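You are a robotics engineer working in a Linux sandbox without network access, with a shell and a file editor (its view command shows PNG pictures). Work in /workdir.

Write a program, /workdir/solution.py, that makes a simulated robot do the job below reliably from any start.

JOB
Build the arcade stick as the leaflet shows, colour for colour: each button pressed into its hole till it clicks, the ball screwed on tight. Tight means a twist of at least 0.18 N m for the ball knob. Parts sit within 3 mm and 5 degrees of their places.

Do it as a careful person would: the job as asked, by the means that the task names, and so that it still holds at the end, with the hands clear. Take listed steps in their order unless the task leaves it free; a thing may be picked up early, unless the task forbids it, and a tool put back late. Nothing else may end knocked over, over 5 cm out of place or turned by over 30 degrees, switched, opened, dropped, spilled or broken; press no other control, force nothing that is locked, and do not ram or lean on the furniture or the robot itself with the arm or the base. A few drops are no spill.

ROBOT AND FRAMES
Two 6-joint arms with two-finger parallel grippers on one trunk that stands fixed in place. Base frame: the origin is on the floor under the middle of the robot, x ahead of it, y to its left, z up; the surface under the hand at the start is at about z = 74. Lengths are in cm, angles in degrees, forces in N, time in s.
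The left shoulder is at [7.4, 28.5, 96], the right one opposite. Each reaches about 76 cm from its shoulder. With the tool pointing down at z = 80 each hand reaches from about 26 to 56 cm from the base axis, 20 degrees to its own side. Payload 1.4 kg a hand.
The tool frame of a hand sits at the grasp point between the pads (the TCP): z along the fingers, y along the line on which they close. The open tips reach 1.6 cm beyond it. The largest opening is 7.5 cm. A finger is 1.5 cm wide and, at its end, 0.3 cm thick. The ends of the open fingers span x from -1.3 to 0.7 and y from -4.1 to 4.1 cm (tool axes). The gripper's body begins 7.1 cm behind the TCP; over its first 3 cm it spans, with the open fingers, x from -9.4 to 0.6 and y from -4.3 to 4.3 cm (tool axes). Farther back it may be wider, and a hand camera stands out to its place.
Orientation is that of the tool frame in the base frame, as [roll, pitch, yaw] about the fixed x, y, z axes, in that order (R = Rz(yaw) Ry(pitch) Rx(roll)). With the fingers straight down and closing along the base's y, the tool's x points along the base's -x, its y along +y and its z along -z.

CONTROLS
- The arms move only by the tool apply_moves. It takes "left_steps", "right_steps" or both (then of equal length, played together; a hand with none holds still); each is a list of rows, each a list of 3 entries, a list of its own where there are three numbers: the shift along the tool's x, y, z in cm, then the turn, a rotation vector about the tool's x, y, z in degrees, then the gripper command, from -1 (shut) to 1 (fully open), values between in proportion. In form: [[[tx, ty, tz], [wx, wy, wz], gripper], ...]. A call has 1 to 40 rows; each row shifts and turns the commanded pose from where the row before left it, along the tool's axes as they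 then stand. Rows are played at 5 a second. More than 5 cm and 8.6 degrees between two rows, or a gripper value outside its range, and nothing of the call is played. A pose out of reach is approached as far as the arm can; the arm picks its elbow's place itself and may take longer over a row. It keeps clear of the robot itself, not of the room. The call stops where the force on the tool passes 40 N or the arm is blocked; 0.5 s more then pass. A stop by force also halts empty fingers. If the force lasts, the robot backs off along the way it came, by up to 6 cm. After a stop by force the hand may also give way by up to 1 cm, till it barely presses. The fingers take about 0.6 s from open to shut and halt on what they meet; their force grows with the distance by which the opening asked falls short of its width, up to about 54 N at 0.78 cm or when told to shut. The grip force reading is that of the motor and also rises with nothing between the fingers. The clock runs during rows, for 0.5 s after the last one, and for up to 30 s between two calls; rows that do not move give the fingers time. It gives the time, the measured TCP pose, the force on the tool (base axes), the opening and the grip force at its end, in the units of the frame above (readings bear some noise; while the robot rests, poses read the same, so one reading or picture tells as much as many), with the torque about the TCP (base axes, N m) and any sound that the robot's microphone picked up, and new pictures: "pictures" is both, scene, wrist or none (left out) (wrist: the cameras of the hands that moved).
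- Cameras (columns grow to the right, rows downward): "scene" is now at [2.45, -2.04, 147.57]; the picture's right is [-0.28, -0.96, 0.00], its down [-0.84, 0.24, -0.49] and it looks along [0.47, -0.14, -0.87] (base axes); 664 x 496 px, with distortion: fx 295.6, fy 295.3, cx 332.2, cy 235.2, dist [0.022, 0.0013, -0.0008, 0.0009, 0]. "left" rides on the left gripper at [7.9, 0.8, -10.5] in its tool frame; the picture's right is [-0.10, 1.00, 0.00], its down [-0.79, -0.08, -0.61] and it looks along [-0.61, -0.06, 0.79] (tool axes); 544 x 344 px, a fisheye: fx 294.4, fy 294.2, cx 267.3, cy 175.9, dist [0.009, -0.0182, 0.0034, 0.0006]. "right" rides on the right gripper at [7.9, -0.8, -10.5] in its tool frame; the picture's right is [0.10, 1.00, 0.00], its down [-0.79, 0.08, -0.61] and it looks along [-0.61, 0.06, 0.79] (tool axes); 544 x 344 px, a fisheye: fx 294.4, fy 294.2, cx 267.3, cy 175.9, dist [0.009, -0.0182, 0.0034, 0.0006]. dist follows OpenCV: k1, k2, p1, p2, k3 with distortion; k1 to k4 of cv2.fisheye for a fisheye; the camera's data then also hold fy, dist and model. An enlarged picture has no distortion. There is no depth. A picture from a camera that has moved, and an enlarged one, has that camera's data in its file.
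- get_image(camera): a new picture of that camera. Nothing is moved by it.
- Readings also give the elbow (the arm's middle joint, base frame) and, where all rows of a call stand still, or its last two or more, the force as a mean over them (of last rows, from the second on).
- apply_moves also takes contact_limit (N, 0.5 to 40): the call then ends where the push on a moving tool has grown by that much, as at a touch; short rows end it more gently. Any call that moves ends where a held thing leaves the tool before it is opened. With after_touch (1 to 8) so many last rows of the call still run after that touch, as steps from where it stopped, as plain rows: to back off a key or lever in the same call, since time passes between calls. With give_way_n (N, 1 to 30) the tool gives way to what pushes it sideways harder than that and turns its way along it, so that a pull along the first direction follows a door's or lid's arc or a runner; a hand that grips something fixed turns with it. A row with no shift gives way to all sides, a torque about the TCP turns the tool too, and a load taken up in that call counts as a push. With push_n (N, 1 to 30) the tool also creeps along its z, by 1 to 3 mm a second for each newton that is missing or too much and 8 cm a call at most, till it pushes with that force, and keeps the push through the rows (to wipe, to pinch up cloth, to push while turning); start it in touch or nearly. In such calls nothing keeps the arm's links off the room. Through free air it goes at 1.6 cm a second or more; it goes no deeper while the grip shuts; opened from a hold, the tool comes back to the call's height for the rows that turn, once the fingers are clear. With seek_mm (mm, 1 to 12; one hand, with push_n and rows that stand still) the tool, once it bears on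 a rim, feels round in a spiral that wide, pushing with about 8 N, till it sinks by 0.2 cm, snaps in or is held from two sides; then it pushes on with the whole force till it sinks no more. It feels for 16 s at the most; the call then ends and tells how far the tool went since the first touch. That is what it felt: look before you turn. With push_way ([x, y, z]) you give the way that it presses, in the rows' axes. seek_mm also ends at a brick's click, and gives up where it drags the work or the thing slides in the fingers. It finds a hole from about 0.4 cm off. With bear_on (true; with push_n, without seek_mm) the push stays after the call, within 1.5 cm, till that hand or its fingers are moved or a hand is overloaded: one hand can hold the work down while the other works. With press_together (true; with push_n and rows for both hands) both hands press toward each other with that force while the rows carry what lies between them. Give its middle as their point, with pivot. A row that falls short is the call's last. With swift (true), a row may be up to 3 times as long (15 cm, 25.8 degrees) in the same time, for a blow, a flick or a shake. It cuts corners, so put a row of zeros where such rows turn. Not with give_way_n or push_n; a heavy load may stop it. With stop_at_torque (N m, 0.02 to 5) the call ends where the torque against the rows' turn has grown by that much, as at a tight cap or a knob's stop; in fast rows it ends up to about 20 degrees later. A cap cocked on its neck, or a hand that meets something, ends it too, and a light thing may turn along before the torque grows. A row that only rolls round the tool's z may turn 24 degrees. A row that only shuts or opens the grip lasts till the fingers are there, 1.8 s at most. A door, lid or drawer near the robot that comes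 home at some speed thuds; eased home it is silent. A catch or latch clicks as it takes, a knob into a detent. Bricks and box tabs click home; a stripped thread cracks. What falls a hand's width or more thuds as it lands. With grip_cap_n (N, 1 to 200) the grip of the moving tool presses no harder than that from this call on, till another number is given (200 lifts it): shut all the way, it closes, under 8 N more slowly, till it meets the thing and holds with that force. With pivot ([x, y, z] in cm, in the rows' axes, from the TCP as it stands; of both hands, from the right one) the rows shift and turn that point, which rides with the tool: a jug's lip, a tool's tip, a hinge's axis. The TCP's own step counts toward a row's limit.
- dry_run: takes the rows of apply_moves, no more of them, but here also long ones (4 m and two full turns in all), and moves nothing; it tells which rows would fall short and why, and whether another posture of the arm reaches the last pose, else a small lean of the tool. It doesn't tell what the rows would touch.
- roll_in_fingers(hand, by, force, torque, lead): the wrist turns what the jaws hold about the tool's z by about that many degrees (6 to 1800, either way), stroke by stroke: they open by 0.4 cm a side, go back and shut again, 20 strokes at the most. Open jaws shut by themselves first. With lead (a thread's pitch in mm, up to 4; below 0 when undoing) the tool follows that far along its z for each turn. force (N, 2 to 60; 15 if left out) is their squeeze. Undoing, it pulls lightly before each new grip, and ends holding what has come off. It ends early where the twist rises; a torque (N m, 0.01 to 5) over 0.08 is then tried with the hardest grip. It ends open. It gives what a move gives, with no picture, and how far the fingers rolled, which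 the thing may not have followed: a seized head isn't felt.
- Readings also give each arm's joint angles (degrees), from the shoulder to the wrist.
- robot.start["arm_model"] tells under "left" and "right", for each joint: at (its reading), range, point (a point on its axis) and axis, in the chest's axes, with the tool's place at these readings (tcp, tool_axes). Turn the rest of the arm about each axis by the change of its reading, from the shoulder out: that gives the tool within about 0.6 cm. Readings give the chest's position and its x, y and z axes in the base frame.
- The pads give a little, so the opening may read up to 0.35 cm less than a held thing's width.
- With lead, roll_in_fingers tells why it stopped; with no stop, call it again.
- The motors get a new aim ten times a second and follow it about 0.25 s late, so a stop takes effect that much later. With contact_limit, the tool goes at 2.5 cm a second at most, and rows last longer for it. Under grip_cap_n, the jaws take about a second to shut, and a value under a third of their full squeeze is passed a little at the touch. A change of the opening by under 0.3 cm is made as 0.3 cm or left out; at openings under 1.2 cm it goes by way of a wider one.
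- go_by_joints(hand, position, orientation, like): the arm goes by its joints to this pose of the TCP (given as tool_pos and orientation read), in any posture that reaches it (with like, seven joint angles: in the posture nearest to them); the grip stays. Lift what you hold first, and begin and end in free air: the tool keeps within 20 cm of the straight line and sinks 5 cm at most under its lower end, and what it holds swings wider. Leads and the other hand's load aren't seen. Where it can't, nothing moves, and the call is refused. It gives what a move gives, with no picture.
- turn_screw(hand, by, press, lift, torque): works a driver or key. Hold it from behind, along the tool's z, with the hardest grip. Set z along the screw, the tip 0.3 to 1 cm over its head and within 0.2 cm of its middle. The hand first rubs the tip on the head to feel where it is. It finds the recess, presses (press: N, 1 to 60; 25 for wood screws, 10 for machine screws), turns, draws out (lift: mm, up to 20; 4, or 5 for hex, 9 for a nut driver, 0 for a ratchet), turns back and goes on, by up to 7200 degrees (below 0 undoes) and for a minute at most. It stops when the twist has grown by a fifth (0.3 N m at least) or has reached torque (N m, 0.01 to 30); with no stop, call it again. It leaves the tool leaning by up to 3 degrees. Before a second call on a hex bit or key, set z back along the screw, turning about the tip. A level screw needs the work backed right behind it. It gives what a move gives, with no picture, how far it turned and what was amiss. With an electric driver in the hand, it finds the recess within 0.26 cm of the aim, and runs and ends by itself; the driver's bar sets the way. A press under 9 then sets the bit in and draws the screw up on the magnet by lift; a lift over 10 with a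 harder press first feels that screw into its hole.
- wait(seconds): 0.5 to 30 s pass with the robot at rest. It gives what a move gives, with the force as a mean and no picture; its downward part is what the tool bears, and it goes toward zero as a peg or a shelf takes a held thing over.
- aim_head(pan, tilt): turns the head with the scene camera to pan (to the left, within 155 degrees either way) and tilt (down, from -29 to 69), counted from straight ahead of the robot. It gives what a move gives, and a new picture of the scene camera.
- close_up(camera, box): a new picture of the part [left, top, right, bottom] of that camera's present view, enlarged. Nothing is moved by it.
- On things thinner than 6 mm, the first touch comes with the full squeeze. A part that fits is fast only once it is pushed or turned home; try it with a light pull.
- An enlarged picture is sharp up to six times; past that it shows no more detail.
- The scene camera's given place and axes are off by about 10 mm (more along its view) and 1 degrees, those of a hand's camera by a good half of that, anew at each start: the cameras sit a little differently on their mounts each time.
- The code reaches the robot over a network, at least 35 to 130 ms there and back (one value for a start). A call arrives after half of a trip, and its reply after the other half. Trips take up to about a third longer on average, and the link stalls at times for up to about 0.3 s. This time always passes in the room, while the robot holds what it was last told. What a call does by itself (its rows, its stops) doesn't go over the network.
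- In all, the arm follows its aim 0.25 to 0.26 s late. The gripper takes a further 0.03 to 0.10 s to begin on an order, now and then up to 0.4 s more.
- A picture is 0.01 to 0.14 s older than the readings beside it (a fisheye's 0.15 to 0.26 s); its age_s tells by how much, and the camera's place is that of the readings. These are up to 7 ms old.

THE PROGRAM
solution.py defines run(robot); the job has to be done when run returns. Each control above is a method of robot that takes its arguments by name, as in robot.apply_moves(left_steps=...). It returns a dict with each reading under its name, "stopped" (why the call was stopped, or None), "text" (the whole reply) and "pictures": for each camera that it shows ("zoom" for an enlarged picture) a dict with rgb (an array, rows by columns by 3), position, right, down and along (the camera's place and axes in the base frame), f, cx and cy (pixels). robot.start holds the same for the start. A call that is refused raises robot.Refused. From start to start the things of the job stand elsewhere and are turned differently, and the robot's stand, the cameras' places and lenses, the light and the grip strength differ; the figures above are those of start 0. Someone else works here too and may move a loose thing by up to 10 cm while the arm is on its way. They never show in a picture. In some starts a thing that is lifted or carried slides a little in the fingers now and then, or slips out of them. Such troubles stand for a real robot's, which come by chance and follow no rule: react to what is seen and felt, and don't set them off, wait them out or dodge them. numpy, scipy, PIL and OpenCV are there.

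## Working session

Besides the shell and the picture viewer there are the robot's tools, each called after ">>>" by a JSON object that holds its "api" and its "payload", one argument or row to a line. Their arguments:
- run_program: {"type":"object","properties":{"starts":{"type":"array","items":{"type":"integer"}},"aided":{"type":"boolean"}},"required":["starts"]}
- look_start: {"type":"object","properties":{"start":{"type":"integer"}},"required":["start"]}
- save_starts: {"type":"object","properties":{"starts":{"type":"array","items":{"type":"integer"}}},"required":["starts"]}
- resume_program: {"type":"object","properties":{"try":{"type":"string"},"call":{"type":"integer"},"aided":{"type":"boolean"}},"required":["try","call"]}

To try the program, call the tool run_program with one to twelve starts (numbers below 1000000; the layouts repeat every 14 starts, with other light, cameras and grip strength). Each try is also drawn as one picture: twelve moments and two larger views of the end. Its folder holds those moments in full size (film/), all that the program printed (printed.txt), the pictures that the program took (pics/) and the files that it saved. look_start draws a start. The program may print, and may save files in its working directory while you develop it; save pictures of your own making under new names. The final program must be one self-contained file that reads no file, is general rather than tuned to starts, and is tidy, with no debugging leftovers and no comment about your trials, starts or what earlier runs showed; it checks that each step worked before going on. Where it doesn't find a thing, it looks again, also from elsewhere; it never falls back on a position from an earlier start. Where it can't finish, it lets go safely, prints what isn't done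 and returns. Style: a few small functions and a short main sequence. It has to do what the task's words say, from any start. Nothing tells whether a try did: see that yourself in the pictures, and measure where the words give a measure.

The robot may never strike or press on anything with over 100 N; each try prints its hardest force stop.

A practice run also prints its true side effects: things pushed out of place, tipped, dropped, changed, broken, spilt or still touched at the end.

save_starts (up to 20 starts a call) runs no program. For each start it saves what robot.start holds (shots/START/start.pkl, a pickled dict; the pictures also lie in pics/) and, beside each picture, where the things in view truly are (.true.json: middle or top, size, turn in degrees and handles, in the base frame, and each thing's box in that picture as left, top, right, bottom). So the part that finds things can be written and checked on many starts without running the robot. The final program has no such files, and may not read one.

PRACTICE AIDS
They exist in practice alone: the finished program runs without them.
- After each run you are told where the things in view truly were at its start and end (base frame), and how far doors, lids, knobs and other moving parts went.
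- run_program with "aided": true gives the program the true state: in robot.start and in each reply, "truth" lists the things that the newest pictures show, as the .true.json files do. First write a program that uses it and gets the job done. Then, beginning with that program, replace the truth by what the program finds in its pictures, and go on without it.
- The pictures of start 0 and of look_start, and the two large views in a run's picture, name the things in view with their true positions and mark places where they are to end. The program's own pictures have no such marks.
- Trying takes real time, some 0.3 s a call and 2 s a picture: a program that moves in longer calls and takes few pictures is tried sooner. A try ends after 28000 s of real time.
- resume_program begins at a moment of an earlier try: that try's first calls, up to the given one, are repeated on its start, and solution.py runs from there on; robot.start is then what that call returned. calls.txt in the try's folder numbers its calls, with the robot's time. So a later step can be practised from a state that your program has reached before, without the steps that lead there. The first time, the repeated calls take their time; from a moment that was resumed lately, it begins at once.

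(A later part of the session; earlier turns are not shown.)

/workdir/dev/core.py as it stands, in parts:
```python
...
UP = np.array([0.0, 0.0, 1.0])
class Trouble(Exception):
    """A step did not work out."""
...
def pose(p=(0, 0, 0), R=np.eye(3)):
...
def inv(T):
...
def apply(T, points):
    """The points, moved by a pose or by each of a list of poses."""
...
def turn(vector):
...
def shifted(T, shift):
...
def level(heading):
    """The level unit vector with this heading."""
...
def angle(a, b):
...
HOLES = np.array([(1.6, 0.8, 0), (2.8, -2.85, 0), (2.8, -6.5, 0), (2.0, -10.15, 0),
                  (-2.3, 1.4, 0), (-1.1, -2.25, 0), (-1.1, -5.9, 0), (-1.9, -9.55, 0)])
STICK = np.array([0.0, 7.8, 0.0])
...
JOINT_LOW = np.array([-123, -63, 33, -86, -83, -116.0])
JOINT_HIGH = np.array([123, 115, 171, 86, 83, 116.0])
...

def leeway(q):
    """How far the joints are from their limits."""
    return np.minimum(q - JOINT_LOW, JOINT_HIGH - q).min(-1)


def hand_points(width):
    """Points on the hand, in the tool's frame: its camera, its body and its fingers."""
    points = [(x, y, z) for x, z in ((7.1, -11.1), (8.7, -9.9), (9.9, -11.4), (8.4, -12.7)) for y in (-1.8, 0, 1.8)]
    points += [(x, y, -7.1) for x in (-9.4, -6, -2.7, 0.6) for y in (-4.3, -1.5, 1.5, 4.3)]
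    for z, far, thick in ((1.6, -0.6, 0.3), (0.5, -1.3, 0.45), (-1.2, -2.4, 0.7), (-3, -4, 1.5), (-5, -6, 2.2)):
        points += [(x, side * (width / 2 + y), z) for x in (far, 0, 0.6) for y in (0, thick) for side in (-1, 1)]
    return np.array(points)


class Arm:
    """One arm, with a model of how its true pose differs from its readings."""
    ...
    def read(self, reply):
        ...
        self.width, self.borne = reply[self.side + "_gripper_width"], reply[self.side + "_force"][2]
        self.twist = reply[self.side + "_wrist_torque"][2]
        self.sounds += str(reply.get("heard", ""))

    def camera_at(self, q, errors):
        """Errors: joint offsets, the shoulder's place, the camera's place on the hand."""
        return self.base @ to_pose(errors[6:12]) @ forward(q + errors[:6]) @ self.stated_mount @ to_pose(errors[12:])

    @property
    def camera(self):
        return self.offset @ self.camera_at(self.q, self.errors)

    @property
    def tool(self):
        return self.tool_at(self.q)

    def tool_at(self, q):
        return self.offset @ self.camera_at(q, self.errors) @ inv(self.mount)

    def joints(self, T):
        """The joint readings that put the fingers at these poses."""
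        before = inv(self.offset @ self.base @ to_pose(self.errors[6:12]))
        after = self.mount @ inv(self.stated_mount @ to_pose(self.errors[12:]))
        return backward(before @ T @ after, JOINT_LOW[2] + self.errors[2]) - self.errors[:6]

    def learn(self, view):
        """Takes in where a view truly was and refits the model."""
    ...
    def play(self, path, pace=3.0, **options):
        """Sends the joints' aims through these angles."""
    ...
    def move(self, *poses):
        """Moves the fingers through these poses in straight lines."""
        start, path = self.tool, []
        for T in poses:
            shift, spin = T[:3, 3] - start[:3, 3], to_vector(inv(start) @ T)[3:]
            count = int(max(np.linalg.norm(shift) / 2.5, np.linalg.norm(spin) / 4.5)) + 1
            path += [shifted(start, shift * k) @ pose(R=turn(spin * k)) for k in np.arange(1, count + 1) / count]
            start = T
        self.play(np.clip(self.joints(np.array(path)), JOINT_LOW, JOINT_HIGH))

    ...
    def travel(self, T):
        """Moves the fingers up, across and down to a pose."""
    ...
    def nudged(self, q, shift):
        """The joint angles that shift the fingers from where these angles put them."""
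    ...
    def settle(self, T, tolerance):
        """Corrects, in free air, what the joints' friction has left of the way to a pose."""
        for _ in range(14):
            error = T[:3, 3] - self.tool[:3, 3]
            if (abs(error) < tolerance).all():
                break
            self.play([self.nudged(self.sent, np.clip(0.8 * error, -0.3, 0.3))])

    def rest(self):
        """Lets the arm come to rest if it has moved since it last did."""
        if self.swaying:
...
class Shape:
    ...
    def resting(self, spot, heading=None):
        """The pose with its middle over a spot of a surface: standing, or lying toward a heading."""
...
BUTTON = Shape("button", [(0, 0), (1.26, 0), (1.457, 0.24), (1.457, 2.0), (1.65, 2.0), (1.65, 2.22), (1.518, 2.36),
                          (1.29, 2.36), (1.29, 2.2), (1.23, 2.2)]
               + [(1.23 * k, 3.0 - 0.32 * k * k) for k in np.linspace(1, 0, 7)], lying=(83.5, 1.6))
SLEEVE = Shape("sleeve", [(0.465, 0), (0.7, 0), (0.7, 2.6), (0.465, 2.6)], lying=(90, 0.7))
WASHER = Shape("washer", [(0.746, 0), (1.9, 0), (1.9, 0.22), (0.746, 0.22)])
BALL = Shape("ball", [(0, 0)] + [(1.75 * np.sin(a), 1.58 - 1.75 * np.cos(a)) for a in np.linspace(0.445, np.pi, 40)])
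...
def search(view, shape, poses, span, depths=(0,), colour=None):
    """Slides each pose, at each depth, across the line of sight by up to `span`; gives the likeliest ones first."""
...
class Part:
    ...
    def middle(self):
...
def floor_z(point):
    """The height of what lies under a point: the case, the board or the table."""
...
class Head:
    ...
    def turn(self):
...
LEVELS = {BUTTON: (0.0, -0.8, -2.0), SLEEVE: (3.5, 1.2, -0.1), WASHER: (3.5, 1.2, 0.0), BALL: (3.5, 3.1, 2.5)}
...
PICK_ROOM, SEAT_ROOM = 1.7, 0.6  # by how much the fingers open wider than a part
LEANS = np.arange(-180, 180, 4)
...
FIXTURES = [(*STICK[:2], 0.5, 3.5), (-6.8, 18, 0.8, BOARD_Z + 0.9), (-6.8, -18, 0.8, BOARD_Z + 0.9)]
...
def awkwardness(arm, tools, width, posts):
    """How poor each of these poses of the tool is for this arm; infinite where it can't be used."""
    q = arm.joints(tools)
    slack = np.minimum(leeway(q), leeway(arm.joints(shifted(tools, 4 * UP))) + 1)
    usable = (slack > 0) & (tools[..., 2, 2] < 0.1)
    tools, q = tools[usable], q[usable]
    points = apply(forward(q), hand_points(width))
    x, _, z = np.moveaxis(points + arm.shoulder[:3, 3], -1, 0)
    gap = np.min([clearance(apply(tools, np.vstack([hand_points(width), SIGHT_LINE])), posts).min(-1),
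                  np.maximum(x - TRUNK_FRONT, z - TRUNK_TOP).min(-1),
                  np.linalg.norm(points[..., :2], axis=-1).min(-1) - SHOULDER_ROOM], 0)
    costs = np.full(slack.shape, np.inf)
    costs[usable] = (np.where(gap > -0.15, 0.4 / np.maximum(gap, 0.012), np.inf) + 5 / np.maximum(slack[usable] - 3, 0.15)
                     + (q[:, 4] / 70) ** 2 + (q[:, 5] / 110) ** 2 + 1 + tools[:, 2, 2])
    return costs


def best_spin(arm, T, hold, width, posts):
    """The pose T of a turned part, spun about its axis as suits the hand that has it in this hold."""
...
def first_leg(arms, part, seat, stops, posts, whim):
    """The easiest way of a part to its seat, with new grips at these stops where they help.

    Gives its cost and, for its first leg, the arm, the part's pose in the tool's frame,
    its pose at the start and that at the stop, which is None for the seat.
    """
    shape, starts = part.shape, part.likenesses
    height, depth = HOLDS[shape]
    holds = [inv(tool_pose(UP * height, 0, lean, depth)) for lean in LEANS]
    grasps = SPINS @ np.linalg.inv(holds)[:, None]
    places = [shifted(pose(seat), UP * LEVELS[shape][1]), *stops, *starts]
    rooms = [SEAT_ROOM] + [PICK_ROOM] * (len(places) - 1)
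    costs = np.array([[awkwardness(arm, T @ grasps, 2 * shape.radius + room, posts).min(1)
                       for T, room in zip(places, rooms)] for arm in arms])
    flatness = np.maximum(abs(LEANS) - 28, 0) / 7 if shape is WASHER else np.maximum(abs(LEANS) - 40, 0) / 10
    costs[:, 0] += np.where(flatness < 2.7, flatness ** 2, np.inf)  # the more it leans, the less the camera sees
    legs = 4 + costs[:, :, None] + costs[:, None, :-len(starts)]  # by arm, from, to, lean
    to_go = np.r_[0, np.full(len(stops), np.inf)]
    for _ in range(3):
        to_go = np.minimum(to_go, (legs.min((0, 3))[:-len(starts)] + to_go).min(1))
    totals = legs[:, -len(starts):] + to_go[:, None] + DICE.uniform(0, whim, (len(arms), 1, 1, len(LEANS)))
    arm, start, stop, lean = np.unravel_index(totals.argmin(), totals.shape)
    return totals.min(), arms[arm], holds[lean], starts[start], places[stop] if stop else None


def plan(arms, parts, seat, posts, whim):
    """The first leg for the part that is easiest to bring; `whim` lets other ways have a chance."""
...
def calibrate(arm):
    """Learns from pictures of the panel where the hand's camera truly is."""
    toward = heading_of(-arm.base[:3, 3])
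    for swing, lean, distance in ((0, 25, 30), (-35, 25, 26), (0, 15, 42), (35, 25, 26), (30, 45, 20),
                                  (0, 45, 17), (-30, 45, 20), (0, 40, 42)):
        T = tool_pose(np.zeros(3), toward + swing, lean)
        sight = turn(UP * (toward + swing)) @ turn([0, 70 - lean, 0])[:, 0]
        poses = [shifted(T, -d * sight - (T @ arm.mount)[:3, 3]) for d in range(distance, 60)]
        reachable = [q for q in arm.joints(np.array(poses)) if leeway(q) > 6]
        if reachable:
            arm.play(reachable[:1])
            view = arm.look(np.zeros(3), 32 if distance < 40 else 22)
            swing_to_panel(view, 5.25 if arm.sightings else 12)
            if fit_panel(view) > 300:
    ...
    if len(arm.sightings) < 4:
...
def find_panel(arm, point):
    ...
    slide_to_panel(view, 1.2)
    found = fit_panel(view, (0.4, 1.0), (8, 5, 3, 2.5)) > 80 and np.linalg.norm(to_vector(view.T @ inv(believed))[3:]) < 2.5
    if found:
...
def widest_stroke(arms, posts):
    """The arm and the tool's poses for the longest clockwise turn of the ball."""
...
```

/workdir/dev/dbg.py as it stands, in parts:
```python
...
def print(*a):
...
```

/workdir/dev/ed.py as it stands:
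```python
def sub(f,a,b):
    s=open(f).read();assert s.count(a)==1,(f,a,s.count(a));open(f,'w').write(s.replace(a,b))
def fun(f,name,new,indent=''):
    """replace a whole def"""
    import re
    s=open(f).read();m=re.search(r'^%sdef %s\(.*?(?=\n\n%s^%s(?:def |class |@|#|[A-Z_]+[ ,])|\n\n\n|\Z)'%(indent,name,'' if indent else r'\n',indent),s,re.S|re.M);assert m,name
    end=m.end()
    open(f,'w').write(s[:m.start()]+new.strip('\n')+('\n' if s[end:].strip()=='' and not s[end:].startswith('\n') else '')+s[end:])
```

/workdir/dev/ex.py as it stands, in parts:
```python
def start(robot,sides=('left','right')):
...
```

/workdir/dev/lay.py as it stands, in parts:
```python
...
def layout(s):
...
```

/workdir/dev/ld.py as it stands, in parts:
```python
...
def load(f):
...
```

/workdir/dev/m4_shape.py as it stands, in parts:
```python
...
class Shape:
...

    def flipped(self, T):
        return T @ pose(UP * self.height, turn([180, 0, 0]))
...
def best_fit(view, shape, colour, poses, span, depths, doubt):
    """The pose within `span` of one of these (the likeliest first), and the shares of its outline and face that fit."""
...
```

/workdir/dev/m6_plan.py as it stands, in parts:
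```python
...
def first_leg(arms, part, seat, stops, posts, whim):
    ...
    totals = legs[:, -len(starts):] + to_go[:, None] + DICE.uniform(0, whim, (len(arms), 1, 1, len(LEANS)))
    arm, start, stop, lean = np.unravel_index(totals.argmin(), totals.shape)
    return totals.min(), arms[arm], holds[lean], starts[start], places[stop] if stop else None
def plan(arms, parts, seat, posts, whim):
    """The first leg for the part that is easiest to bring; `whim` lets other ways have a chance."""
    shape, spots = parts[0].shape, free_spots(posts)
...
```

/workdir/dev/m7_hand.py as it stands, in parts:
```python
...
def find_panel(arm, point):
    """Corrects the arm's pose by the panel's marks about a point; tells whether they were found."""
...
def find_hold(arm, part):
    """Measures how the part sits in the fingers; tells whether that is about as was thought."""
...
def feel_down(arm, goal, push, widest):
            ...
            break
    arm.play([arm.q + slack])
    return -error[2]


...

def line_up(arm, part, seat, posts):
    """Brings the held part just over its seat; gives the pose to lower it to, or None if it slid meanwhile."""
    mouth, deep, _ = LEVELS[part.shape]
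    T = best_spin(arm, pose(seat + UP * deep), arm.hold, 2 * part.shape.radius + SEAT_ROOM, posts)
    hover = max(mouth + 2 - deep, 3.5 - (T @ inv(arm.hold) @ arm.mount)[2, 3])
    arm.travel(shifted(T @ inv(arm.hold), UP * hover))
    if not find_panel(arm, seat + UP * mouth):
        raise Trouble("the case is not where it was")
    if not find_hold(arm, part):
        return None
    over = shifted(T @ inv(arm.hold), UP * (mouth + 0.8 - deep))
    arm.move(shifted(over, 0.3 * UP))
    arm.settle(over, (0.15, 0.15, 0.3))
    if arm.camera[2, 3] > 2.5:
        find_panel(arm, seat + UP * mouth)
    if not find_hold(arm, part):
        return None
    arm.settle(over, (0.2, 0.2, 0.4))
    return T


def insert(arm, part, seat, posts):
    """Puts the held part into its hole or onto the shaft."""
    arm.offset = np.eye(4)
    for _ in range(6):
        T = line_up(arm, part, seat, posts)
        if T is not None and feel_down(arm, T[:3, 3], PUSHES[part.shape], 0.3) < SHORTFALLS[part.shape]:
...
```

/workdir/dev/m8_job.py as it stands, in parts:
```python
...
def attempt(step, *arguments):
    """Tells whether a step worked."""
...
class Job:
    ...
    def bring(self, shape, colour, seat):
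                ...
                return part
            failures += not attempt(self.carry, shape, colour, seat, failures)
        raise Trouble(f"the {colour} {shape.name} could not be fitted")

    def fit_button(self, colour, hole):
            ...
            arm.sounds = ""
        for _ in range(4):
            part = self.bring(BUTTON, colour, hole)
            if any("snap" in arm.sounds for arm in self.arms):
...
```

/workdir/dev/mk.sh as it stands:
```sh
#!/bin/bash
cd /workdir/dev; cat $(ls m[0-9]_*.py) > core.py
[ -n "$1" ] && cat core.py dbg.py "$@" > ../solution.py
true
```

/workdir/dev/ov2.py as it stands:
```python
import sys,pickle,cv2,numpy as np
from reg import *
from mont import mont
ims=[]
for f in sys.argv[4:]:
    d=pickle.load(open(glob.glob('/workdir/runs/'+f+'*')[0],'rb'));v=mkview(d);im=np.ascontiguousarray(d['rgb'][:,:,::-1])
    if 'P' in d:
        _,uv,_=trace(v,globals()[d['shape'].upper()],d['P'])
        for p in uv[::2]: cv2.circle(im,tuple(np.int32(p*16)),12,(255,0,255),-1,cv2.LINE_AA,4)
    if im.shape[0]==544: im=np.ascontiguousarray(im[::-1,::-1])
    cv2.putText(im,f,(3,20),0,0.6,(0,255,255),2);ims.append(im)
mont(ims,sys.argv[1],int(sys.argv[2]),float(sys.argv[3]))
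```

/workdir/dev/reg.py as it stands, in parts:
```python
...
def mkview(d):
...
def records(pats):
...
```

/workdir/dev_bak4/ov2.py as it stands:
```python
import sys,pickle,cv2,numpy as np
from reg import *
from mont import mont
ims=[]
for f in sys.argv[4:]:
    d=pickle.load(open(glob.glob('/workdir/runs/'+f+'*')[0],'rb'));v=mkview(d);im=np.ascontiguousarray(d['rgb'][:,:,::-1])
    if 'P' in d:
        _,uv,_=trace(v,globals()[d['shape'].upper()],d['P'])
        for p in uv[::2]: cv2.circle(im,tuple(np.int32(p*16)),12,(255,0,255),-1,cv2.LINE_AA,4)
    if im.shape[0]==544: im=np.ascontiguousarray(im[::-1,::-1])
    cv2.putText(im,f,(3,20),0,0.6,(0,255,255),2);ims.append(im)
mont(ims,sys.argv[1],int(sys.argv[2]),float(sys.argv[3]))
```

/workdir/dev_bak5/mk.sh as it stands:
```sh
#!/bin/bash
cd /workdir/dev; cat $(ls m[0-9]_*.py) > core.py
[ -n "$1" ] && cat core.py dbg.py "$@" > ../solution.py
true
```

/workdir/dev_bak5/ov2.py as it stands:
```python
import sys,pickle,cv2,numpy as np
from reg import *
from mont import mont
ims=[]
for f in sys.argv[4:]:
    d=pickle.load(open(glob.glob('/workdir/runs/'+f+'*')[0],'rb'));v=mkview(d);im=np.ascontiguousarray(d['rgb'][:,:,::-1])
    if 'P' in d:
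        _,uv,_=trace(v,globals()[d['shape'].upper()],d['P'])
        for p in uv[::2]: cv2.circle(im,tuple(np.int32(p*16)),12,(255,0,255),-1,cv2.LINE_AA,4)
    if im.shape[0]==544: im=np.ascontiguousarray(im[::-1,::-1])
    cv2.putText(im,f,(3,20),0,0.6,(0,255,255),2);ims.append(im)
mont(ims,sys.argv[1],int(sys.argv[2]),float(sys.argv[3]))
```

```bash
cd /workdir; rm -rf dev_bak6; cp -r dev dev_bak6; cd dev; cat > x.py <<'E'
from ed import *
f='m3_arm.py'
sub(f,'''def leeway(q):
    """How far the joints are from their limits."""
    return np.minimum(q - JOINT_LOW, JOINT_HIGH - q).min(-1)


''','')
sub(f,"    points += [(x, y, -7.1) for x in (-9.4, -6, -2.7, 0.6) for y in (-4.3, -1.5, 1.5, 4.3)]\n",
"    points += [(x, y, z) for x, z in ((-9.8, -5.5), (-6.5, -5.5), (-2.7, -7.1), (0.6, -7.1)) for y in (-4.3, -1.5, 1.5, 4.3)]\n")
sub(f,'''    def joints(self, T):
''','''    @property
    def lowest(self):
        """The joints' lower limits. The more the wrist is off, the sooner a straight elbow lets the hand stray."""
        return np.maximum(JOINT_LOW, np.where(np.arange(6) == 2, 14 + 5.4 * abs(self.errors[3]), -180))

    def leeway(self, q):
        """How far the joints are from their limits."""
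        return np.minimum(q - self.lowest, JOINT_HIGH - q).min(-1)

    def joints(self, T):
''')
sub(f,"JOINT_LOW[2] + self.errors[2]) - self.errors[:6]","self.lowest[2] + self.errors[2]) - self.errors[:6]")
sub(f,"np.clip(self.joints(np.array(path)), JOINT_LOW, JOINT_HIGH)","np.clip(self.joints(np.array(path)), self.lowest, JOINT_HIGH)")
sub(f,'''            if (abs(error) < tolerance).all():
                break
            self.play([self.nudged(self.sent, np.clip(0.8 * error, -0.3, 0.3))])
''','''            if (abs(error) < tolerance).all():
                return
            self.play([self.nudged(self.sent, np.clip(0.8 * error, -0.3, 0.3))])
        if (abs(error) - tolerance).max() > 0.3:
            raise Trouble(f"the {self.side} hand did not get to its place")
''')
f='m6_plan.py'
sub(f,"np.minimum(leeway(q), leeway(arm.joints(shifted(tools, 4 * UP))) + 1)","np.minimum(arm.leeway(q), arm.leeway(arm.joints(shifted(tools, 4 * UP))) + 1)")
sub(f,"np.maximum(abs(LEANS) - 40, 0) / 10","np.maximum(abs(LEANS - 8) - 32, 0) / 10")
f='m7_hand.py'
sub(f,"if leeway(q) > 6]","if arm.leeway(q) > 6]")
sub(f,"(8, 5, 3, 2.5)) > 80 and","(8, 5, 3, 2.5)) > 50 and")
E
python3 x.py; ./mk.sh; cat > tp.py <<'E'
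from core import *
from lay import layout
import pickle,sys,time,glob,re
np.set_printoptions(precision=1,suppress=True,linewidth=200)
class R: pass
ERR={}
for f in glob.glob('/workdir/runs/02[5-9]_start*/dbg.txt'):
    s=int(re.search(r'start(\d+)',f)[1])%14
    for m in re.finditer(r'^  (left|right) \d \[(.*?)\]',open(f).read(),re.M): ERR[s,m[1]]=np.array(m[2].split(),float)
def setup(s,seed=None):
    r=R();r.start=pickle.load(open(f'/workdir/shots/{s}/start.pkl','rb'))
    L=layout(s);c=[t for t in L if 'case' in t['name']][0]
    case=pose(np.r_[c['centre'][:2],80],turn(UP*(c['yaw']+90)));tc=inv(case)
    arms=[Arm(r,x) for x in('left','right')]
    for a in arms:
        a.base=tc@a.shoulder
        a.errors[:6]=ERR.get((s,a.side),0)
    parts=[]
    for t in L:
        sh={'button':BUTTON,'sleeve':SLEEVE,'washer':WASHER,'knob':BALL}.get(t['name'].split()[-1])
        if sh:
            spot=apply(tc,np.r_[t['centre'][:2],t['foot_top_z'][0]])
            if t['tilt']>10: spot[2]=floor_z(spot)
            parts.append(Part(sh,'x',sh.resting(spot,(t['yaw']+90)) if t['tilt']>10 else pose(spot)))
    return arms,parts
def post(p): return (*p.middle[:2],1.9,p.middle[2]+1.6)
def seated(h): return [(*h[:2],1.6,.25),(*h[:2],1.2,.75)]
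if __name__=='__main__':
  for s in map(int,sys.argv[1:]):
    arms,parts=setup(s);done=[];out=[];t0=time.time();rng=np.random.default_rng(s)
    B=[p for p in parts if p.shape is BUTTON];rng.shuffle(B)
    for p,seat in list(zip(B,HOLES))+[([q for q in parts if q.shape is sh][0],STICK) for sh in (SLEEVE,WASHER,BALL)]:
        o=p.shape.name[:2]+':'
        for leg in range(5):
            posts=FIXTURES+[post(q) for q in parts]+done
            try: arm,hold,T,stop,_=plan(arms,[p],seat,posts,0)
            except Trouble as e: o+='FAIL';break
            z=inv(hold)[:3,2];lean=round(np.degrees(np.arctan2(z[0],-z[2])))
            if stop is None:
                T=best_spin(arm,pose(seat+UP*LEVELS[p.shape][1]),hold,2*p.shape.radius+SEAT_ROOM,posts)
                c=awkwardness(arm,(T@inv(hold))[None],2*p.shape.radius+SEAT_ROOM,posts)[0]
                o+=f'{arm.side[0]}{lean}[{c:.0f}]';break
            p.T=stop;o+=f'{arm.side[0]}{lean}({p.middle[0]:.0f},{p.middle[1]:.0f}{"L" if stop[2,2]<.5 else ""})'
        out.append(o);parts.remove(p)
        if p.shape is BUTTON: done+=seated(seat)
    a,t=widest_stroke(arms,FIXTURES+done)
    print(s,[round(ERR.get((s,x),[0]*4)[3]) for x in('left','right')],f'{time.time()-t0:.0f}s',*out,a.side[0],len(t),flush=True)
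E
export OMP_NUM_THREADS=1; (python3 tp.py 0 1 2 3 4 5 6 > /tmp/o1 &  python3 tp.py 7 8 9 10 11 12 13 > /tmp/o2; wait); cat /tmp/o1 /tmp/o2
```

```text
0 [1, -3] 2s bu:r28[1] bu:r36[1] bu:r32[2] bu:r28[1] bu:r24[1] bu:r24[1] bu:r20[1] bu:r16[1] sl:r36[1] wa:r36[1] ba:r36[1] r 19
1 [1, -6] 3s bu:r40[2] bu:r40[2] bu:r40[2] bu:r32[1] bu:r32[1] bu:r36[2] bu:r28[2] bu:r24[1] sl:l36[1] wa:l32[1] ba:r44[1] l 19
2 [3, 0] 2s bu:l48[2] bu:r52[2] bu:r44[2] bu:r40[2] bu:l40[2] bu:r44[2] bu:r40[2] bu:r40[1] sl:l40[1] wa:l36[2] ba:l44[1] l 19
3 [0, -2] 2s bu:r48[2] bu:r56[2] bu:r40[2] bu:r40[1] bu:r36[1] bu:r40[2] bu:r40[1] bu:r32[1] sl:l44[1] wa:l40[3] ba:r48[1] l 18
4 [-3, -6] 8s bu:r44[2] bu:r40[2] bu:r40[2] bu:r32[2] bu:r32[1] bu:r40[2] bu:r28[2] bu:r32[1] sl:l76(-6,5)l36[1] wa:l32[1] ba:r44[1] l 19
5 [2, -2] 2s bu:r40[2] bu:r40[2] bu:r40[1] bu:r32[1] bu:l32[1] bu:r32[2] bu:r44[1] bu:r24[1] sl:l32[1] wa:l28[1] ba:r44[1] l 19
6 [0, 1] 2s bu:r44[2] bu:r48[2] bu:r44[2] bu:r40[2] bu:l40[2] bu:r40[2] bu:r40[1] bu:r32[1] sl:l40[1] wa:l36[2] ba:r52[1] l 19
7 [0, 0] 4s bu:r36[1] bu:r36[2] bu:r32[2] bu:r28[1] bu:r24[1] bu:r40[1] bu:r24[1] bu:r-12[2] sl:r40[1] wa:l32[1] ba:r40[1] l 19
8 [0, 3] 4s bu:l52[2] bu:l56[2] bu:l32(-6,10)l60[3] bu:r56[2] bu:l44[2] bu:l48[2] bu:l52[2] bu:r48[2] sl:l44[1] wa:l40[2] ba:l56[1] l 18
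9 [1, -1] 12s bu:l48[2] bu:l56[2] bu:l60[3] bu:r24(-13,-24)r60[2] bu:r32(-20,-12)l40[2] bu:l44[2] bu:l48[2] bu:r52[2] sl:l44[1] wa:l40[2] ba:r48(-20,-6)l44[1] l 19
10 [0, 0] 4s bu:r40[1] bu:r36[2] bu:r32[2] bu:r28[1] bu:r28[1] bu:r28[1] bu:r24[1] bu:r20[1] sl:r40[1] wa:l32[1] ba:r40[1] l 19
11 [0, -1] 3s bu:r40[2] bu:r40[2] bu:r36[2] bu:r32[1] bu:r48[1] bu:r40[1] bu:r28[1] bu:r24[1] sl:l32[1] wa:l28[1] ba:r44[1] l 19
12 [2, 6] 2s bu:l40[2] bu:r40[2] bu:r40[2] bu:r36[1] bu:l32[1] bu:r40[2] bu:r48[2] bu:r28[1] sl:l32[1] wa:l28[1] ba:r48[1] l 19
13 [-1, -3] 2s bu:r56[2] bu:r44[2] bu:r40[2] bu:r40[1] bu:r36[1] bu:r40[2] bu:r40[1] bu:r28[1] sl:l44[1] wa:l40[4] ba:r48[1] l 18
```

```bash
cd /workdir/dev; cat > x.py <<'E'
from ed import *
f='m7_hand.py'
sub(f,'''    arm.play([arm.q + slack])
    return -error[2]
''','''    arm.play([arm.q + slack])
    return -error[2] if np.hypot(*error[:2]) < 0.6 else np.inf
''')
fun(f,'line_up','''
def line_up(arm, part, seat, posts):
    """Brings the held part just over its seat; gives the pose to lower it to, or None if it slid meanwhile."""
    (mouth, deep, _), width = LEVELS[part.shape], 2 * part.shape.radius + SEAT_ROOM
    T = best_spin(arm, pose(seat + UP * deep), arm.hold, width, posts)

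    def held_as_planned():
        return find_hold(arm, part) and np.isfinite(awkwardness(arm, T[None] @ inv(arm.hold), width, posts)[0])

    hover = max(mouth + 2 - deep, 3.5 - (T @ inv(arm.hold) @ arm.mount)[2, 3])
    arm.travel(shifted(T @ inv(arm.hold), UP * hover))
    if not find_panel(arm, seat + UP * mouth):
        raise Trouble("the case is not where it was")
    if not held_as_planned():
        return None
    over = shifted(T @ inv(arm.hold), UP * (mouth + 0.8 - deep))
    arm.move(shifted(over, 0.3 * UP))
    arm.settle(over, (0.15, 0.15, 0.3))
    if arm.camera[2, 3] > 2.5:
        find_panel(arm, seat + UP * mouth)
    if not held_as_planned():
        return None
    arm.settle(shifted(T @ inv(arm.hold), UP * (mouth + 0.8 - deep)), (0.2, 0.2, 0.4))
    return T
''')
sub(f,"    for _ in range(6):\n        T = line_up","    for _ in range(4):\n        T = line_up")
f='m6_plan.py'
sub(f,'''    arm, start, stop, lean = np.unravel''','''    totals[:, :, 0] += 5 * whim
    arm, start, stop, lean = np.unravel''')
sub(f,"`whim` lets other ways have a chance.","`whim` favours other ways, above all a new grip.")
f='m8_job.py'
sub(f,"            failures += not attempt(self.carry, shape, colour, seat, failures)\n","            failures = 0 if attempt(self.carry, shape, colour, seat, failures) else failures + 1\n")
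E
python3 x.py; ./mk.sh; grep -n "^==\|>>>\|press\|seated" ../runs/029_start43/dbg.txt | tail -22 | cut -c1-200; ls ../runs/029_start43/ck*
```

```text
133:== green button [-2.3  1.4  0. ] call 333 t 467.3 wall 816
135:    k61 seated green button OK 0.59 0.96 [-2.34  1.4  -0.42] d [-0.04  0.    0.08] tilt 1.5 (array([-2.3,  1.4, -0.7]), 0, 107.0)
136:== red button [-1.1  -2.25  0.  ] call 335 t 474.5 wall 824
138:    k62 seated red button none 0.28 0.00 [-1.11 -2.26 -0.37] d [-0.01 -0.01  0.13] tilt 2.2 (array([-2.3,  1.4, -0.7]), 0, 107.0)
153:    k70 seated red button OK 0.55 0.99 [-1.12 -2.23 -0.35] d [-0.02  0.02  0.15] tilt 1.2 (array([-1.1, -2.2, -0.6]), 0, -140.0)
157:  press right 31 [-1.1  -2.25  0.  ] 5:6[-1.3 -2.4  0.9] 15:10[-1.3 -2.3  0.9]
158:== red button [-1.1  -2.25  0.  ] call 387 t 542.4 wall 936
160:    k72 seated red button OK 0.59 0.97 [-1.13 -2.25 -0.43] d [-0.03  0.    0.07] tilt 1.2 (array([-1.1, -2.2, -0.7]), 0, -139.0)
161:== white button [-1.1 -5.9  0. ] call 389 t 549.2 wall 946
163:    k73 seated white button none 0.28 0.33 [-1.11 -5.91 -0.38] d [-0.01 -0.01  0.12] tilt 2.5 (array([-1.1, -2.2, -0.7]), 0, -139.0)
193:    k89 seated white button OK 0.25 0.96 [-1.11 -5.88 -0.61] d [-0.01  0.02 -0.11] tilt 2.8 (array([-0.9, -5.7,  0.7]), 25, -37.0)
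198:>>> Setback: the right arm was stopped (stopped in row 6 (right hand): the arm was blocked (hand on something outside); the commanded pose is now the measured one).
199:== white button [-1.1 -5.9  0. ] call 535 t 733.4 wall 1293
201:    k91 seated white button OK 0.23 0.99 [-1.12 -5.96 -0.34] d [-0.02 -0.06  0.16] tilt 2.9 (array([-1. , -5.7,  0.7]), 25, -37.0)
206:>>> Setback: the right arm was stopped (stopped in row 6 (right hand): the arm was blocked (hand on something outside); the commanded pose is now the measured one). 5:0[-34.4 -38.1  19.4]
207:== white button [-1.1 -5.9  0. ] call 559 t 766.5 wall 1352
209:    k93 seated white button OK 0.23 0.96 [-1.1  -5.87 -0.61] d [-0.    0.03 -0.11] tilt 2.6 (array([-1. , -5.7,  0.7]), 25, -37.0)
214:>>> Setback: the right arm was stopped (stopped in row 6 (right hand): the arm was blocked (hand on something outside); the commanded pose is now the measured one). 5:1[-34.1 -38.2  19.4]
215:== white button [-1.1 -5.9  0. ] call 583 t 799.7 wall 1406
217:    k95 seated white button OK 0.24 0.97 [-1.11 -5.95 -0.39] d [-0.01 -0.05  0.11] tilt 3.1 (array([-0.9, -5.7,  0.7]), 25, -37.0)
222:>>> Setback: the right arm was stopped (stopped in row 6 (right hand): the arm was blocked (hand on something outside); the commanded pose is now the measured one). 5:1[-34.  -38.3  19.6]
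223:>>> Not finished: the white button did not click. Fitted so far: red button, yellow button, green button, white button, green button, red button.
../runs/029_start43/ck103.pkl
../runs/029_start43/ck105.pkl
../runs/029_start43/ck161.pkl
../runs/029_start43/ck163.pkl
../runs/029_start43/ck215.pkl
../runs/029_start43/ck217.pkl
../runs/029_start43/ck278.pkl
../runs/029_start43/ck280.pkl
../runs/029_start43/ck333.pkl
../runs/029_start43/ck335.pkl
../runs/029_start43/ck387.pkl
../runs/029_start43/ck389.pkl
../runs/029_start43/ck535.pkl
../runs/029_start43/ck55.pkl
../runs/029_start43/ck559.pkl
../runs/029_start43/ck583.pkl
```

```bash
cd /workdir/runs; grep -h "seated" 02[5-9]*/dbg.txt | awk '{k=$3" "$4" "$5; s[k]=s[k]" "$6"/"$7} END{for(k in s) print k, s[k]}' | python3 -c "
import sys
for l in sorted(sys.stdin):
    p=l.split();v=[tuple(map(float,x.split('/'))) for x in p[3:] if x[0] in '01']
    if not v: continue
    v.sort();print(p[:3],len(v),v[:6] if p[2]=='OK' else v[-4:], 'tint',min(t for s,t in v),max(t for s,t in v))
"; cd ../dev; python3 ov2.py /tmp/a.png 2 1 029_start43/k089 029_start43/k090
```

```text
['blue', 'ball', 'OK'] 52 [(0.71, 0.96), (0.73, 0.95), (0.73, 0.97), (0.74, 0.99), (0.75, 0.98), (0.75, 0.98)] tint 0.94 0.99
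['blue', 'ball', 'none'] 54 [(0.25, 0.04), (0.25, 0.07), (0.26, 0.0), (0.26, 0.06)] tint 0.0 0.12
['blue', 'sleeve', 'OK'] 39 [(0.64, 0.4), (0.67, 0.83), (0.72, 0.36), (0.72, 0.85), (0.74, 0.2), (0.74, 0.27)] tint 0.14 0.87
['blue', 'sleeve', 'none'] 38 [(0.36, 0.07), (0.38, 0.05), (0.38, 0.2), (0.38, 0.33)] tint 0.0 0.35
['green', 'button', 'OK'] 56 [(0.52, 0.76), (0.52, 0.95), (0.53, 0.72), (0.54, 0.95), (0.55, 0.98), (0.56, 0.81)] tint 0.72 1.0
['green', 'button', 'none'] 36 [(0.41, 0.0), (0.42, 0.0), (0.42, 0.0), (0.44, 0.0)] tint 0.0 0.0
['orange', 'washer', 'OK'] 26 [(0.62, 0.71), (0.62, 0.74), (0.63, 0.7), (0.63, 0.74), (0.64, 0.72), (0.64, 0.72)] tint 0.45 0.98
['orange', 'washer', 'none'] 83 [(0.3, 0.0), (0.3, 0.0), (0.3, 0.0), (0.33, 0.0)] tint 0.0 0.0
['red', 'button', 'OK'] 64 [(0.52, 0.95), (0.52, 0.99), (0.52, 0.99), (0.53, 0.94), (0.53, 0.99), (0.53, 0.99)] tint 0.91 1.0
['red', 'button', 'none'] 34 [(0.43, 0.0), (0.44, 0.0), (0.44, 0.0), (0.44, 0.0)] tint 0.0 0.0
['white', 'button', 'OK'] 74 [(0.23, 0.96), (0.23, 0.99), (0.24, 0.97), (0.25, 0.96), (0.53, 1.0), (0.54, 1.0)] tint 0.96 1.0
['white', 'button', 'none'] 44 [(0.42, 0.33), (0.42, 0.33), (0.43, 0.37), (0.46, 0.31)] tint 0.29 0.39
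['yellow', 'button', 'OK'] 52 [(0.53, 0.98), (0.53, 1.0), (0.54, 0.97), (0.55, 0.96), (0.55, 0.97), (0.55, 0.97)] tint 0.91 1.0
['yellow', 'button', 'none'] 41 [(0.43, 0.0), (0.43, 0.95), (0.43, 0.96), (0.47, 0.97)] tint 0.0 1.0
```

View /tmp/a.png

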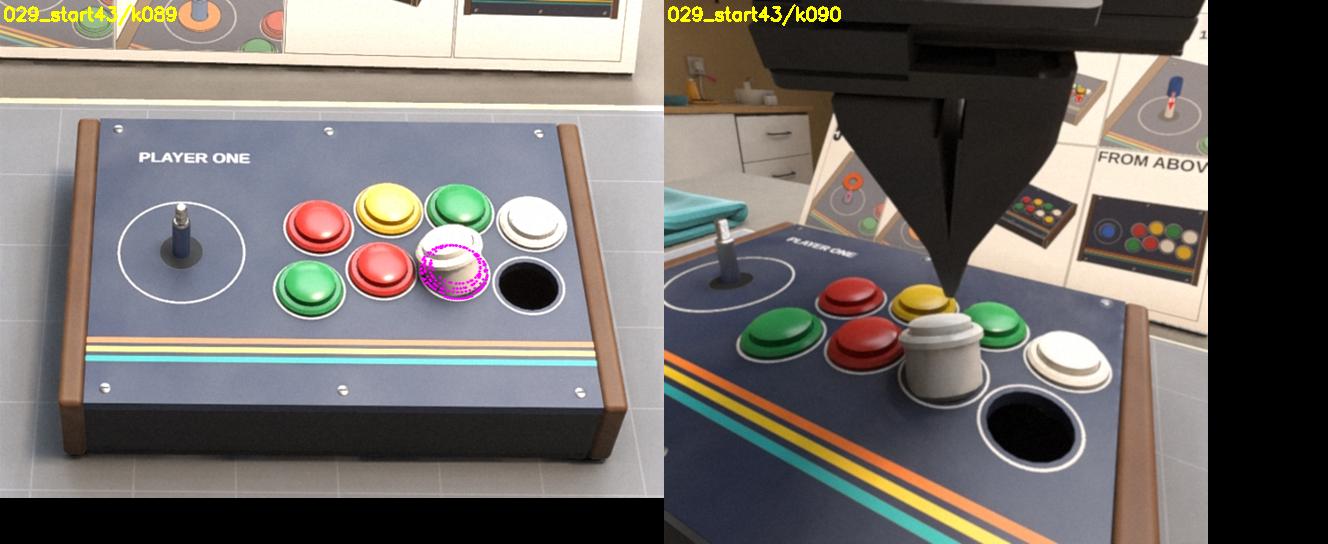

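```bash
cd /workdir/dev; cat reg.py | head -30; grep -h "inspect.*none" ../runs/02[5-9]*/dbg.txt | awk '{print $3,$4,$6,$7}' | sort | uniq -c | sort -k2,3 | awk '{printf "%s; ",$0}' | tr -s ' '
```

```text
import sys,glob,re,pickle,numpy as np
from core import *
np.set_printoptions(precision=2,suppress=True,linewidth=200)
def mkview(d):
    v=View.__new__(View);v.rgb=d['rgb'].astype(np.float32);v.f=d['f'];v.centre=d['centre'];v.size=np.array(v.rgb.shape[1::-1]);v.T=d['T'].copy();v.jaws=d.get('jaws');return v
def records(pats):
    for pat in pats:
      for run in sorted(glob.glob('/workdir/runs/'+pat)):
        try: L=open(run+'/dbg.txt').read().split('\n')
        except Exception: continue
        for l in L:
            m=re.match(r'\s+k(\d+) (\w+) (\w+) (\w+) (OK|none) ([\d.]+) ([\d.]+) \[(.*?)\] d .*? tilt ([\d.]+) \(array\(\[(.*?)\]\), (\S+),',l)
            if not m: continue
            f=glob.glob(f'{run}/k{int(m[1]):03d}_*.pkl')
            if not f: continue
            yield dict(f=f[0],who=m[2],colour=m[3],shape=m[4],ok=m[5]=='OK',share=float(m[6]),cs=float(m[7]),m=np.array(m[8].split(),float),true=np.array(m[10].split(','),float),ttilt=m[11])
if __name__=='__main__':
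    out=[]
    for r in records(['02[2-7]_*']):
        d=pickle.load(open(r['f'],'rb'));v=mkview(d);sh=globals()[r['shape'].upper()];T=d['P']
        pts,uv,ac=trace(v,sh,T);per=v.f/np.linalg.norm(T[:3,3]-v.T[:3,3])
        found,good=find_edges(blur(v.rgb,.8),uv,ac,max(round(per*.04),2));good&=v.inside(uv)
        e=abs(((found-uv)*ac).sum(1));r['per']=per
        r['sh']=[((e<max(.8,per*k))&good).mean() for k in (0,.02,.03)]
        p=apply(T,sh.face(apply(inv(T),v.T[:3,3])));uv=v.pixel(p[v.shows(p)])
        r['rgb']=sample(v.rgb,uv) if len(uv) else np.zeros((1,3),np.float32)
        out.append(r)
    pickle.dump(out,open('/tmp/reg.pkl','wb'));print(len(out))
 1 blue ball 0.20 0.57; 1 blue ball 0.23 0.60; 1 blue ball 0.25 0.70; 1 blue sleeve 0.00 0.00; 1 blue sleeve 0.23 0.68; 1 blue sleeve 0.25 0.86; 1 blue sleeve 0.27 0.83; 1 blue sleeve 0.28 0.97; 1 blue sleeve 0.28 0.99; 1 blue sleeve 0.29 0.99; 1 blue sleeve 0.30 0.70; 1 blue sleeve 0.30 0.99; 1 blue sleeve 0.31 0.62; 1 blue sleeve 0.31 0.90; 1 blue sleeve 0.31 0.94; 1 blue sleeve 0.31 0.99; 1 blue sleeve 0.35 0.82; 1 blue sleeve 0.35 0.95; 1 blue sleeve 0.36 0.99; 1 blue sleeve 0.36 1.00; 1 blue sleeve 0.37 0.96; 1 blue sleeve 0.38 0.96; 1 blue sleeve 0.39 0.97; 1 blue sleeve 0.40 0.91; 1 blue sleeve 0.40 0.99; 1 blue sleeve 0.41 0.96; 1 blue sleeve 0.42 0.85; 1 blue sleeve 0.43 0.88; 1 blue sleeve 0.46 0.99; 1 blue sleeve 0.48 0.74; 1 blue sleeve 0.49 0.26; 1 blue sleeve 0.53 0.22; 1 blue sleeve 0.54 0.23; 2 blue sleeve 0.32 0.96; 2 blue sleeve 0.34 0.96; 2 blue sleeve 0.34 1.00; 2 blue sleeve 0.35 0.96; 2 blue sleeve 0.35 0.97; 2 blue sleeve 0.39 0.99; 3 blue sleeve 0.31 0.97; 1 green button 0.00 0.00; 1 green button 0.25 0.55; 1 green button 0.33 0.16; 1 green button 0.39 0.84; 1 green button 0.39 0.85; 1 green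 button 0.40 0.48; 1 orange washer 0.00 0.00; 1 orange washer 0.18 0.00; 1 orange washer 0.19 0.00; 1 orange washer 0.20 0.08; 1 orange washer 0.20 0.09; 1 orange washer 0.21 0.09; 1 orange washer 0.22 0.01; 1 orange washer 0.22 0.23; 1 orange washer 0.24 0.01; 1 orange washer 0.24 0.24; 1 orange washer 0.25 0.00; 1 orange washer 0.25 0.27; 1 orange washer 0.25 0.47; 1 orange washer 0.26 0.24; 1 orange washer 0.26 0.27; 1 orange washer 0.27 0.01; 1 orange washer 0.27 0.24; 1 orange washer 0.29 0.00; 1 orange washer 0.30 0.00; 1 orange washer 0.30 0.26; 1 orange washer 0.32 0.00; 1 orange washer 0.37 0.59; 1 orange washer 0.39 0.51; 1 orange washer 0.40 0.52; 1 orange washer 0.46 0.50; 1 orange washer 0.49 0.51; 2 orange washer 0.19 0.08; 2 orange washer 0.21 0.08; 2 orange washer 0.25 0.01; 3 orange washer 0.26 0.00; 1 white button 0.10 1.00; 1 white button 0.13 1.00; 1 white button 0.17 0.98; 1 white button 0.18 0.98; 1 white button 0.19 0.99; 1 white button 0.19 1.00; 1 white button 0.20 0.79; 1 white button 0.24 0.80; 1 white button 0.25 0.98; 1 white button 0.25 1.00; 1 white button 0.26 0.86; 1 white button 0.27 0.80; 1 white button 0.27 0.81; 1 white button 0.27 0.83; 1 white button 0.27 0.88; 1 white button 0.27 0.90; 1 white button 0.27 0.92; 1 white button 0.27 0.95; 1 white button 0.27 0.98; 1 white button 0.28 1.00; 1 white button 0.31 0.93; 1 white button 0.31 0.95; 1 white button 0.32 0.90; 1 white button 0.32 0.95; 1 white button 0.81 0.47; 1 white button 0.81 0.48; 2 white button 0.23 1.00; 2 white button 0.24 1.00; 2 white button 0.28 0.93; 3 white button 0.18 1.00; 3 white button 0.22 1.00; 5 white button 0.21 1.00; 1 yellow button 0.21 0.86; 1 yellow button 0.23 0.27; 1 yellow button 0.24 0.48; 1 yellow button 0.25 0.04; 1 yellow button 0.25 0.40; 1 yellow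 button 0.26 0.00; 1 yellow button 0.28 0.29; 1 yellow button 0.33 0.80; 1 yellow button 0.34 0.73; 1 yellow button 0.34 0.80; 1 yellow button 0.34 0.85; 1 yellow button 0.35 0.82; 1 yellow button 0.35 0.85; 1 yellow button 0.36 0.74; 1 yellow button 0.37 0.75; 1 yellow button 0.37 0.79; 1 yellow button 0.37 0.84; 1 yellow button 0.38 0.72; 1 yellow button 0.38 0.74; 1 yellow button 0.38 0.77; 1 yellow button 0.38 0.79; 1 yellow button 0.38 0.80; 1 yellow button 0.39 0.75; 1 yellow button 0.39 0.79; 1 yellow button 0.39 0.80; 1 yellow button 0.40 0.79; 1 yellow button 0.40 0.81; 1 yellow button 0.41 0.77; 1 yellow button 0.41 0.78; 1 yellow button 0.42 0.82; 1 yellow button 0.42 0.93; 1 yellow button 0.44 0.94; 1 yellow button 0.45 0.89; 1 yellow button 0.47 0.77; 1 yellow button 0.47 0.80; 1 yellow button 0.47 0.81; 1 yellow button 0.48 0.79; 1 yellow button 0.48 0.88; 1 yellow button 0.48 0.90; 1 yellow button 0.49 0.80; 
```

```bash
cd /workdir/dev; export OMP_NUM_THREADS=1; grep -H "inspect white button none 0.81" ../runs/02[5-9]*/dbg.txt | cut -c1-220; cat > x.py <<'E'
from ed import *
sub('m4_shape.py','''    def flipped(self, T):''','''    def tumbled(self, spot):
        """Poses with its middle over a spot of a surface, tilted every way."""
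        middle = UP * self.height / 2
        return [pose(spot + middle, turn(tilt * level(a))) @ pose(-middle)
                for tilt in range(15, 180, 15) for a in np.arange(0, 360, 18 / np.sin(np.radians(tilt)))]

    def flipped(self, T):''')
E
python3 x.py; ./mk.sh; cat > x.py <<'E'
from reg import *
import multiprocessing as mp,time
def one(r):
    d=pickle.load(open(r['f'],'rb'));v=mkview(d);sh=globals()[r['shape'].upper()];t=time.time()
    m=apply(d['poses'][0],UP*sh.height/2);spot=np.r_[m[:2],floor_z(m)]
    if r['who']=='seated': spot=np.array([-.5,-5.6,0])
    T,share,tint=best_fit(v,sh,r['colour'],sh.tumbled(spot),1.2,(0,),(.3,.3,.3,8,8,8))
    return r['f'][14:32],r['colour'],r['shape'],r['share'],round(share,2),round(tint,2),apply(T,UP*sh.height/2),round(angle(T[:3,2],UP)),r['true'],r['ttilt'],round(time.time()-t)
R=[r for r in records(['02[5-9]*']) if r['who']=='inspect' and not r['ok'] and r['shape'] in('button','sleeve') and r['share']>.3][::2]
R=[r for r in records(['029_start43']) if r['who']=='seated' and r['ok'] and r['share']<.3][:2]+R
with mp.Pool(2) as p:
    for o in p.imap(one,R): print(*o)
E
python3 x.py
```

```text
../runs/027_start26/dbg.txt:    k4 inspect white button none 0.81 0.48 [-16.61 -23.22  -3.15] d [-1.09  0.33  0.45] tilt 0.0 (array([-16.4, -23.3,  -3.7]), 0, 157.0)
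../runs/027_start26/dbg.txt:    k5 inspect white button none 0.81 0.47 [-16.6  -23.23  -3.17] d [-1.23  0.33  0.43] tilt 0.1 (array([-16.4, -23.3,  -3.7]), 0, 157.0)
029_start43/k089_s white button 0.25 0.66 0.95 [-1.17 -5.62  1.23] 24 [-0.9 -5.7  0.7] 25 5
029_start43/k091_s white button 0.23 0.66 0.95 [-1.16 -5.62  1.23] 24 [-1.  -5.7  0.7] 25 4
025_start0/k103_in blue sleeve 0.39 0.33 0.97 [-21.95 -16.61  -4.06] 31 [-18.3  12.3  -4.7] 0 2
025_start4/k097_in yellow button 0.37 0.48 0.8 [-4.57 -5.66  1.52] 164 [-1.1 -5.9 -0.7] 0 3
025_start4/k100_in yellow button 0.48 0.62 0.9 [-2.51 -9.54  1.41] 16 [-2.1 -9.6  0.7] 15 4
025_start4/k102_in yellow button 0.38 0.59 0.91 [ -3.01 -10.69   1.02] 15 [-2.1 -9.6  0.7] 15 4
025_start4/k105_in yellow button 0.33 0.42 0.78 [-5.07 -4.96  1.4 ] 165 [-1.1 -5.9 -0.7] 0 4
025_start4/k108_in yellow button 0.47 0.63 0.91 [-2.49 -9.52  1.4 ] 17 [-2.1 -9.6  0.7] 15 4
025_start4/k110_in yellow button 0.4 0.61 0.93 [ -3.15 -10.56   1.12] 15 [-2.1 -9.6  0.7] 15 4
025_start4/k113_in yellow button 0.38 0.41 0.83 [-4.28 -6.4   1.77] 16 [-1.1 -5.9 -0.7] 0 4
025_start4/k116_in yellow button 0.47 0.62 0.88 [-2.56 -9.52  1.48] 16 [-2.1 -9.6  0.7] 15 4
025_start4/k118_in yellow button 0.37 0.61 0.95 [ -2.87 -10.63   1.04] 15 [-2.1 -9.6  0.7] 15 4
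025_start4/k121_in yellow button 0.34 0.42 0.81 [-4.65 -5.71  1.65] 16 [-1.1 -5.9 -0.7] 0 4
025_start4/k125_in yellow button 0.45 0.62 0.91 [-2.48 -9.53  1.37] 16 [-2.1 -9.6  0.7] 15 5
025_start4/k128_in yellow button 0.41 0.61 0.92 [ -3.07 -10.55   1.15] 15 [-2.1 -9.6  0.7] 15 4
025_start4/k131_in yellow button 0.38 0.4 0.81 [-4.37 -6.26  1.84] 16 [-1.1 -5.9 -0.7] 0 4
025_start4/k134_in yellow button 0.48 0.61 0.94 [-2.66 -9.51  1.64] 16 [-2.1 -9.6  0.7] 15 5
025_start4/k137_in yellow button 0.42 0.59 0.93 [ -2.92 -10.67   1.16] 15 [-2.1 -9.6  0.7] 15 5
025_start4/k140_in yellow button 0.35 0.39 0.83 [-4.73 -5.58  1.71] 16 [-1.1 -5.9 -0.7] 0 4
027_start15/k023_i blue sleeve 0.4 0.29 1.0 [-15.9  -32.75  -4.15] 133 [-31.1   9.3  -4.7] 0 3
027_start16/k013_i white button 0.31 0.21 0.97 [-43.88  35.79  -3.88] 166 [-26.02  16.16  -4.6 ] 0 5
027_start17/k024_i blue sleeve 0.39 0.38 1.0 [-13.16 -21.12  -3.45] 132 [-18.3  25.7  -4.7] 0 3
027_start18/k030_i blue sleeve 0.31 0.33 1.0 [ -1.11 -24.49  -3.  ] 138 [-6.5 10.5  1.2] 0 2
027_start20/k025_i blue sleeve 0.38 0.3 1.0 [ -5.78 -25.19  -2.93] 48 [-12.4   0.6  -3.8] 0 3
027_start23/k032_i blue sleeve 0.41 0.35 1.0 [ -1.98 -19.83  -2.75] 138 [-21.9  -1.   -4.7] 0 3
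027_start26/k004_i white button 0.81 0.77 0.48 [-16.65 -23.19  -3.08] 0 [-16.4 -23.3  -3.7] 0 5
027_start26/k025_i blue sleeve 0.36 0.35 0.99 [-17.83 -28.72  -4.52] 88 [-21.3   7.   -4.7] 0 3
028_start28/k008_i blue sleeve 0.37 0.32 1.0 [-21.41 -15.97  -4.17] 27 [-22.9  19.6  -4.7] 0 3
028_start32/k003_i blue sleeve 0.31 0.36 1.0 [ -1.06 -24.26  -2.96] 137 [-18.1  25.6  -5.3] 90 3
028_start32/k007_i blue sleeve 0.32 0.37 1.0 [ -0.97 -24.19  -3.06] 135 [-18.1  25.6  -5.3] 90 2
028_start32/k013_i blue sleeve 0.54 0.48 0.28 [-0.28  8.26  2.02] 45 [-31.9  23.8  -5.3] 90 2
028_start32/k017_i blue sleeve 0.53 0.5 0.28 [-0.19  8.25  1.92] 45 [-31.9  23.8  -5.3] 90 2
028_start32/k025_i blue sleeve 0.34 0.4 1.0 [ -1.03 -24.26  -2.99] 136 [-6.6  0.7  1.2] 180 2
028_start36/k003_i blue sleeve 0.35 0.37 0.98 [-10.65 -25.72  -2.87] 41 [-29.6  10.6  -4.7] 0 2
028_start39/k003_i blue sleeve 0.34 0.33 0.99 [ -0.68 -27.15  -3.01] 41 [-18.    5.2  -4.7] 0 2
028_start41/k004_i blue sleeve 0.42 0.36 0.72 [ -5.64 -20.44  -4.54] 26 [-27.2   4.9  -4.7] 0 2
029_start44/k038_i white button 0.32 0.49 0.92 [-44.32 -37.52  -4.27] 78 [-14.39 -22.35  -3.7 ] 0 3
029_start47/k095_i blue sleeve 0.35 0.39 1.0 [ -6.45 -24.65  -4.  ] 76 [-26.5  25.   -4.7] 0 2
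029_start53/k027_i green button 0.39 0.46 0.83 [-19.13 -27.67  -4.4 ] 78 [-19.  -27.6  -4.4] 84 3
029_start53/k052_i green button 0.33 0.42 0.06 [-1.8  -1.21  0.41] 162 [ 1.6  0.8 -0.7] 0 4
029_start53/k172_i blue sleeve 0.31 0.41 1.0 [ -0.68 -27.36  -2.79] 138 [-19.05   4.04  -4.7 ] 0 2
029_start55/k101_i blue sleeve 0.31 0.44 1.0 [ -4.22 -22.11  -2.79] 43 [-27.3   4.9  -4.7] 0 2
```

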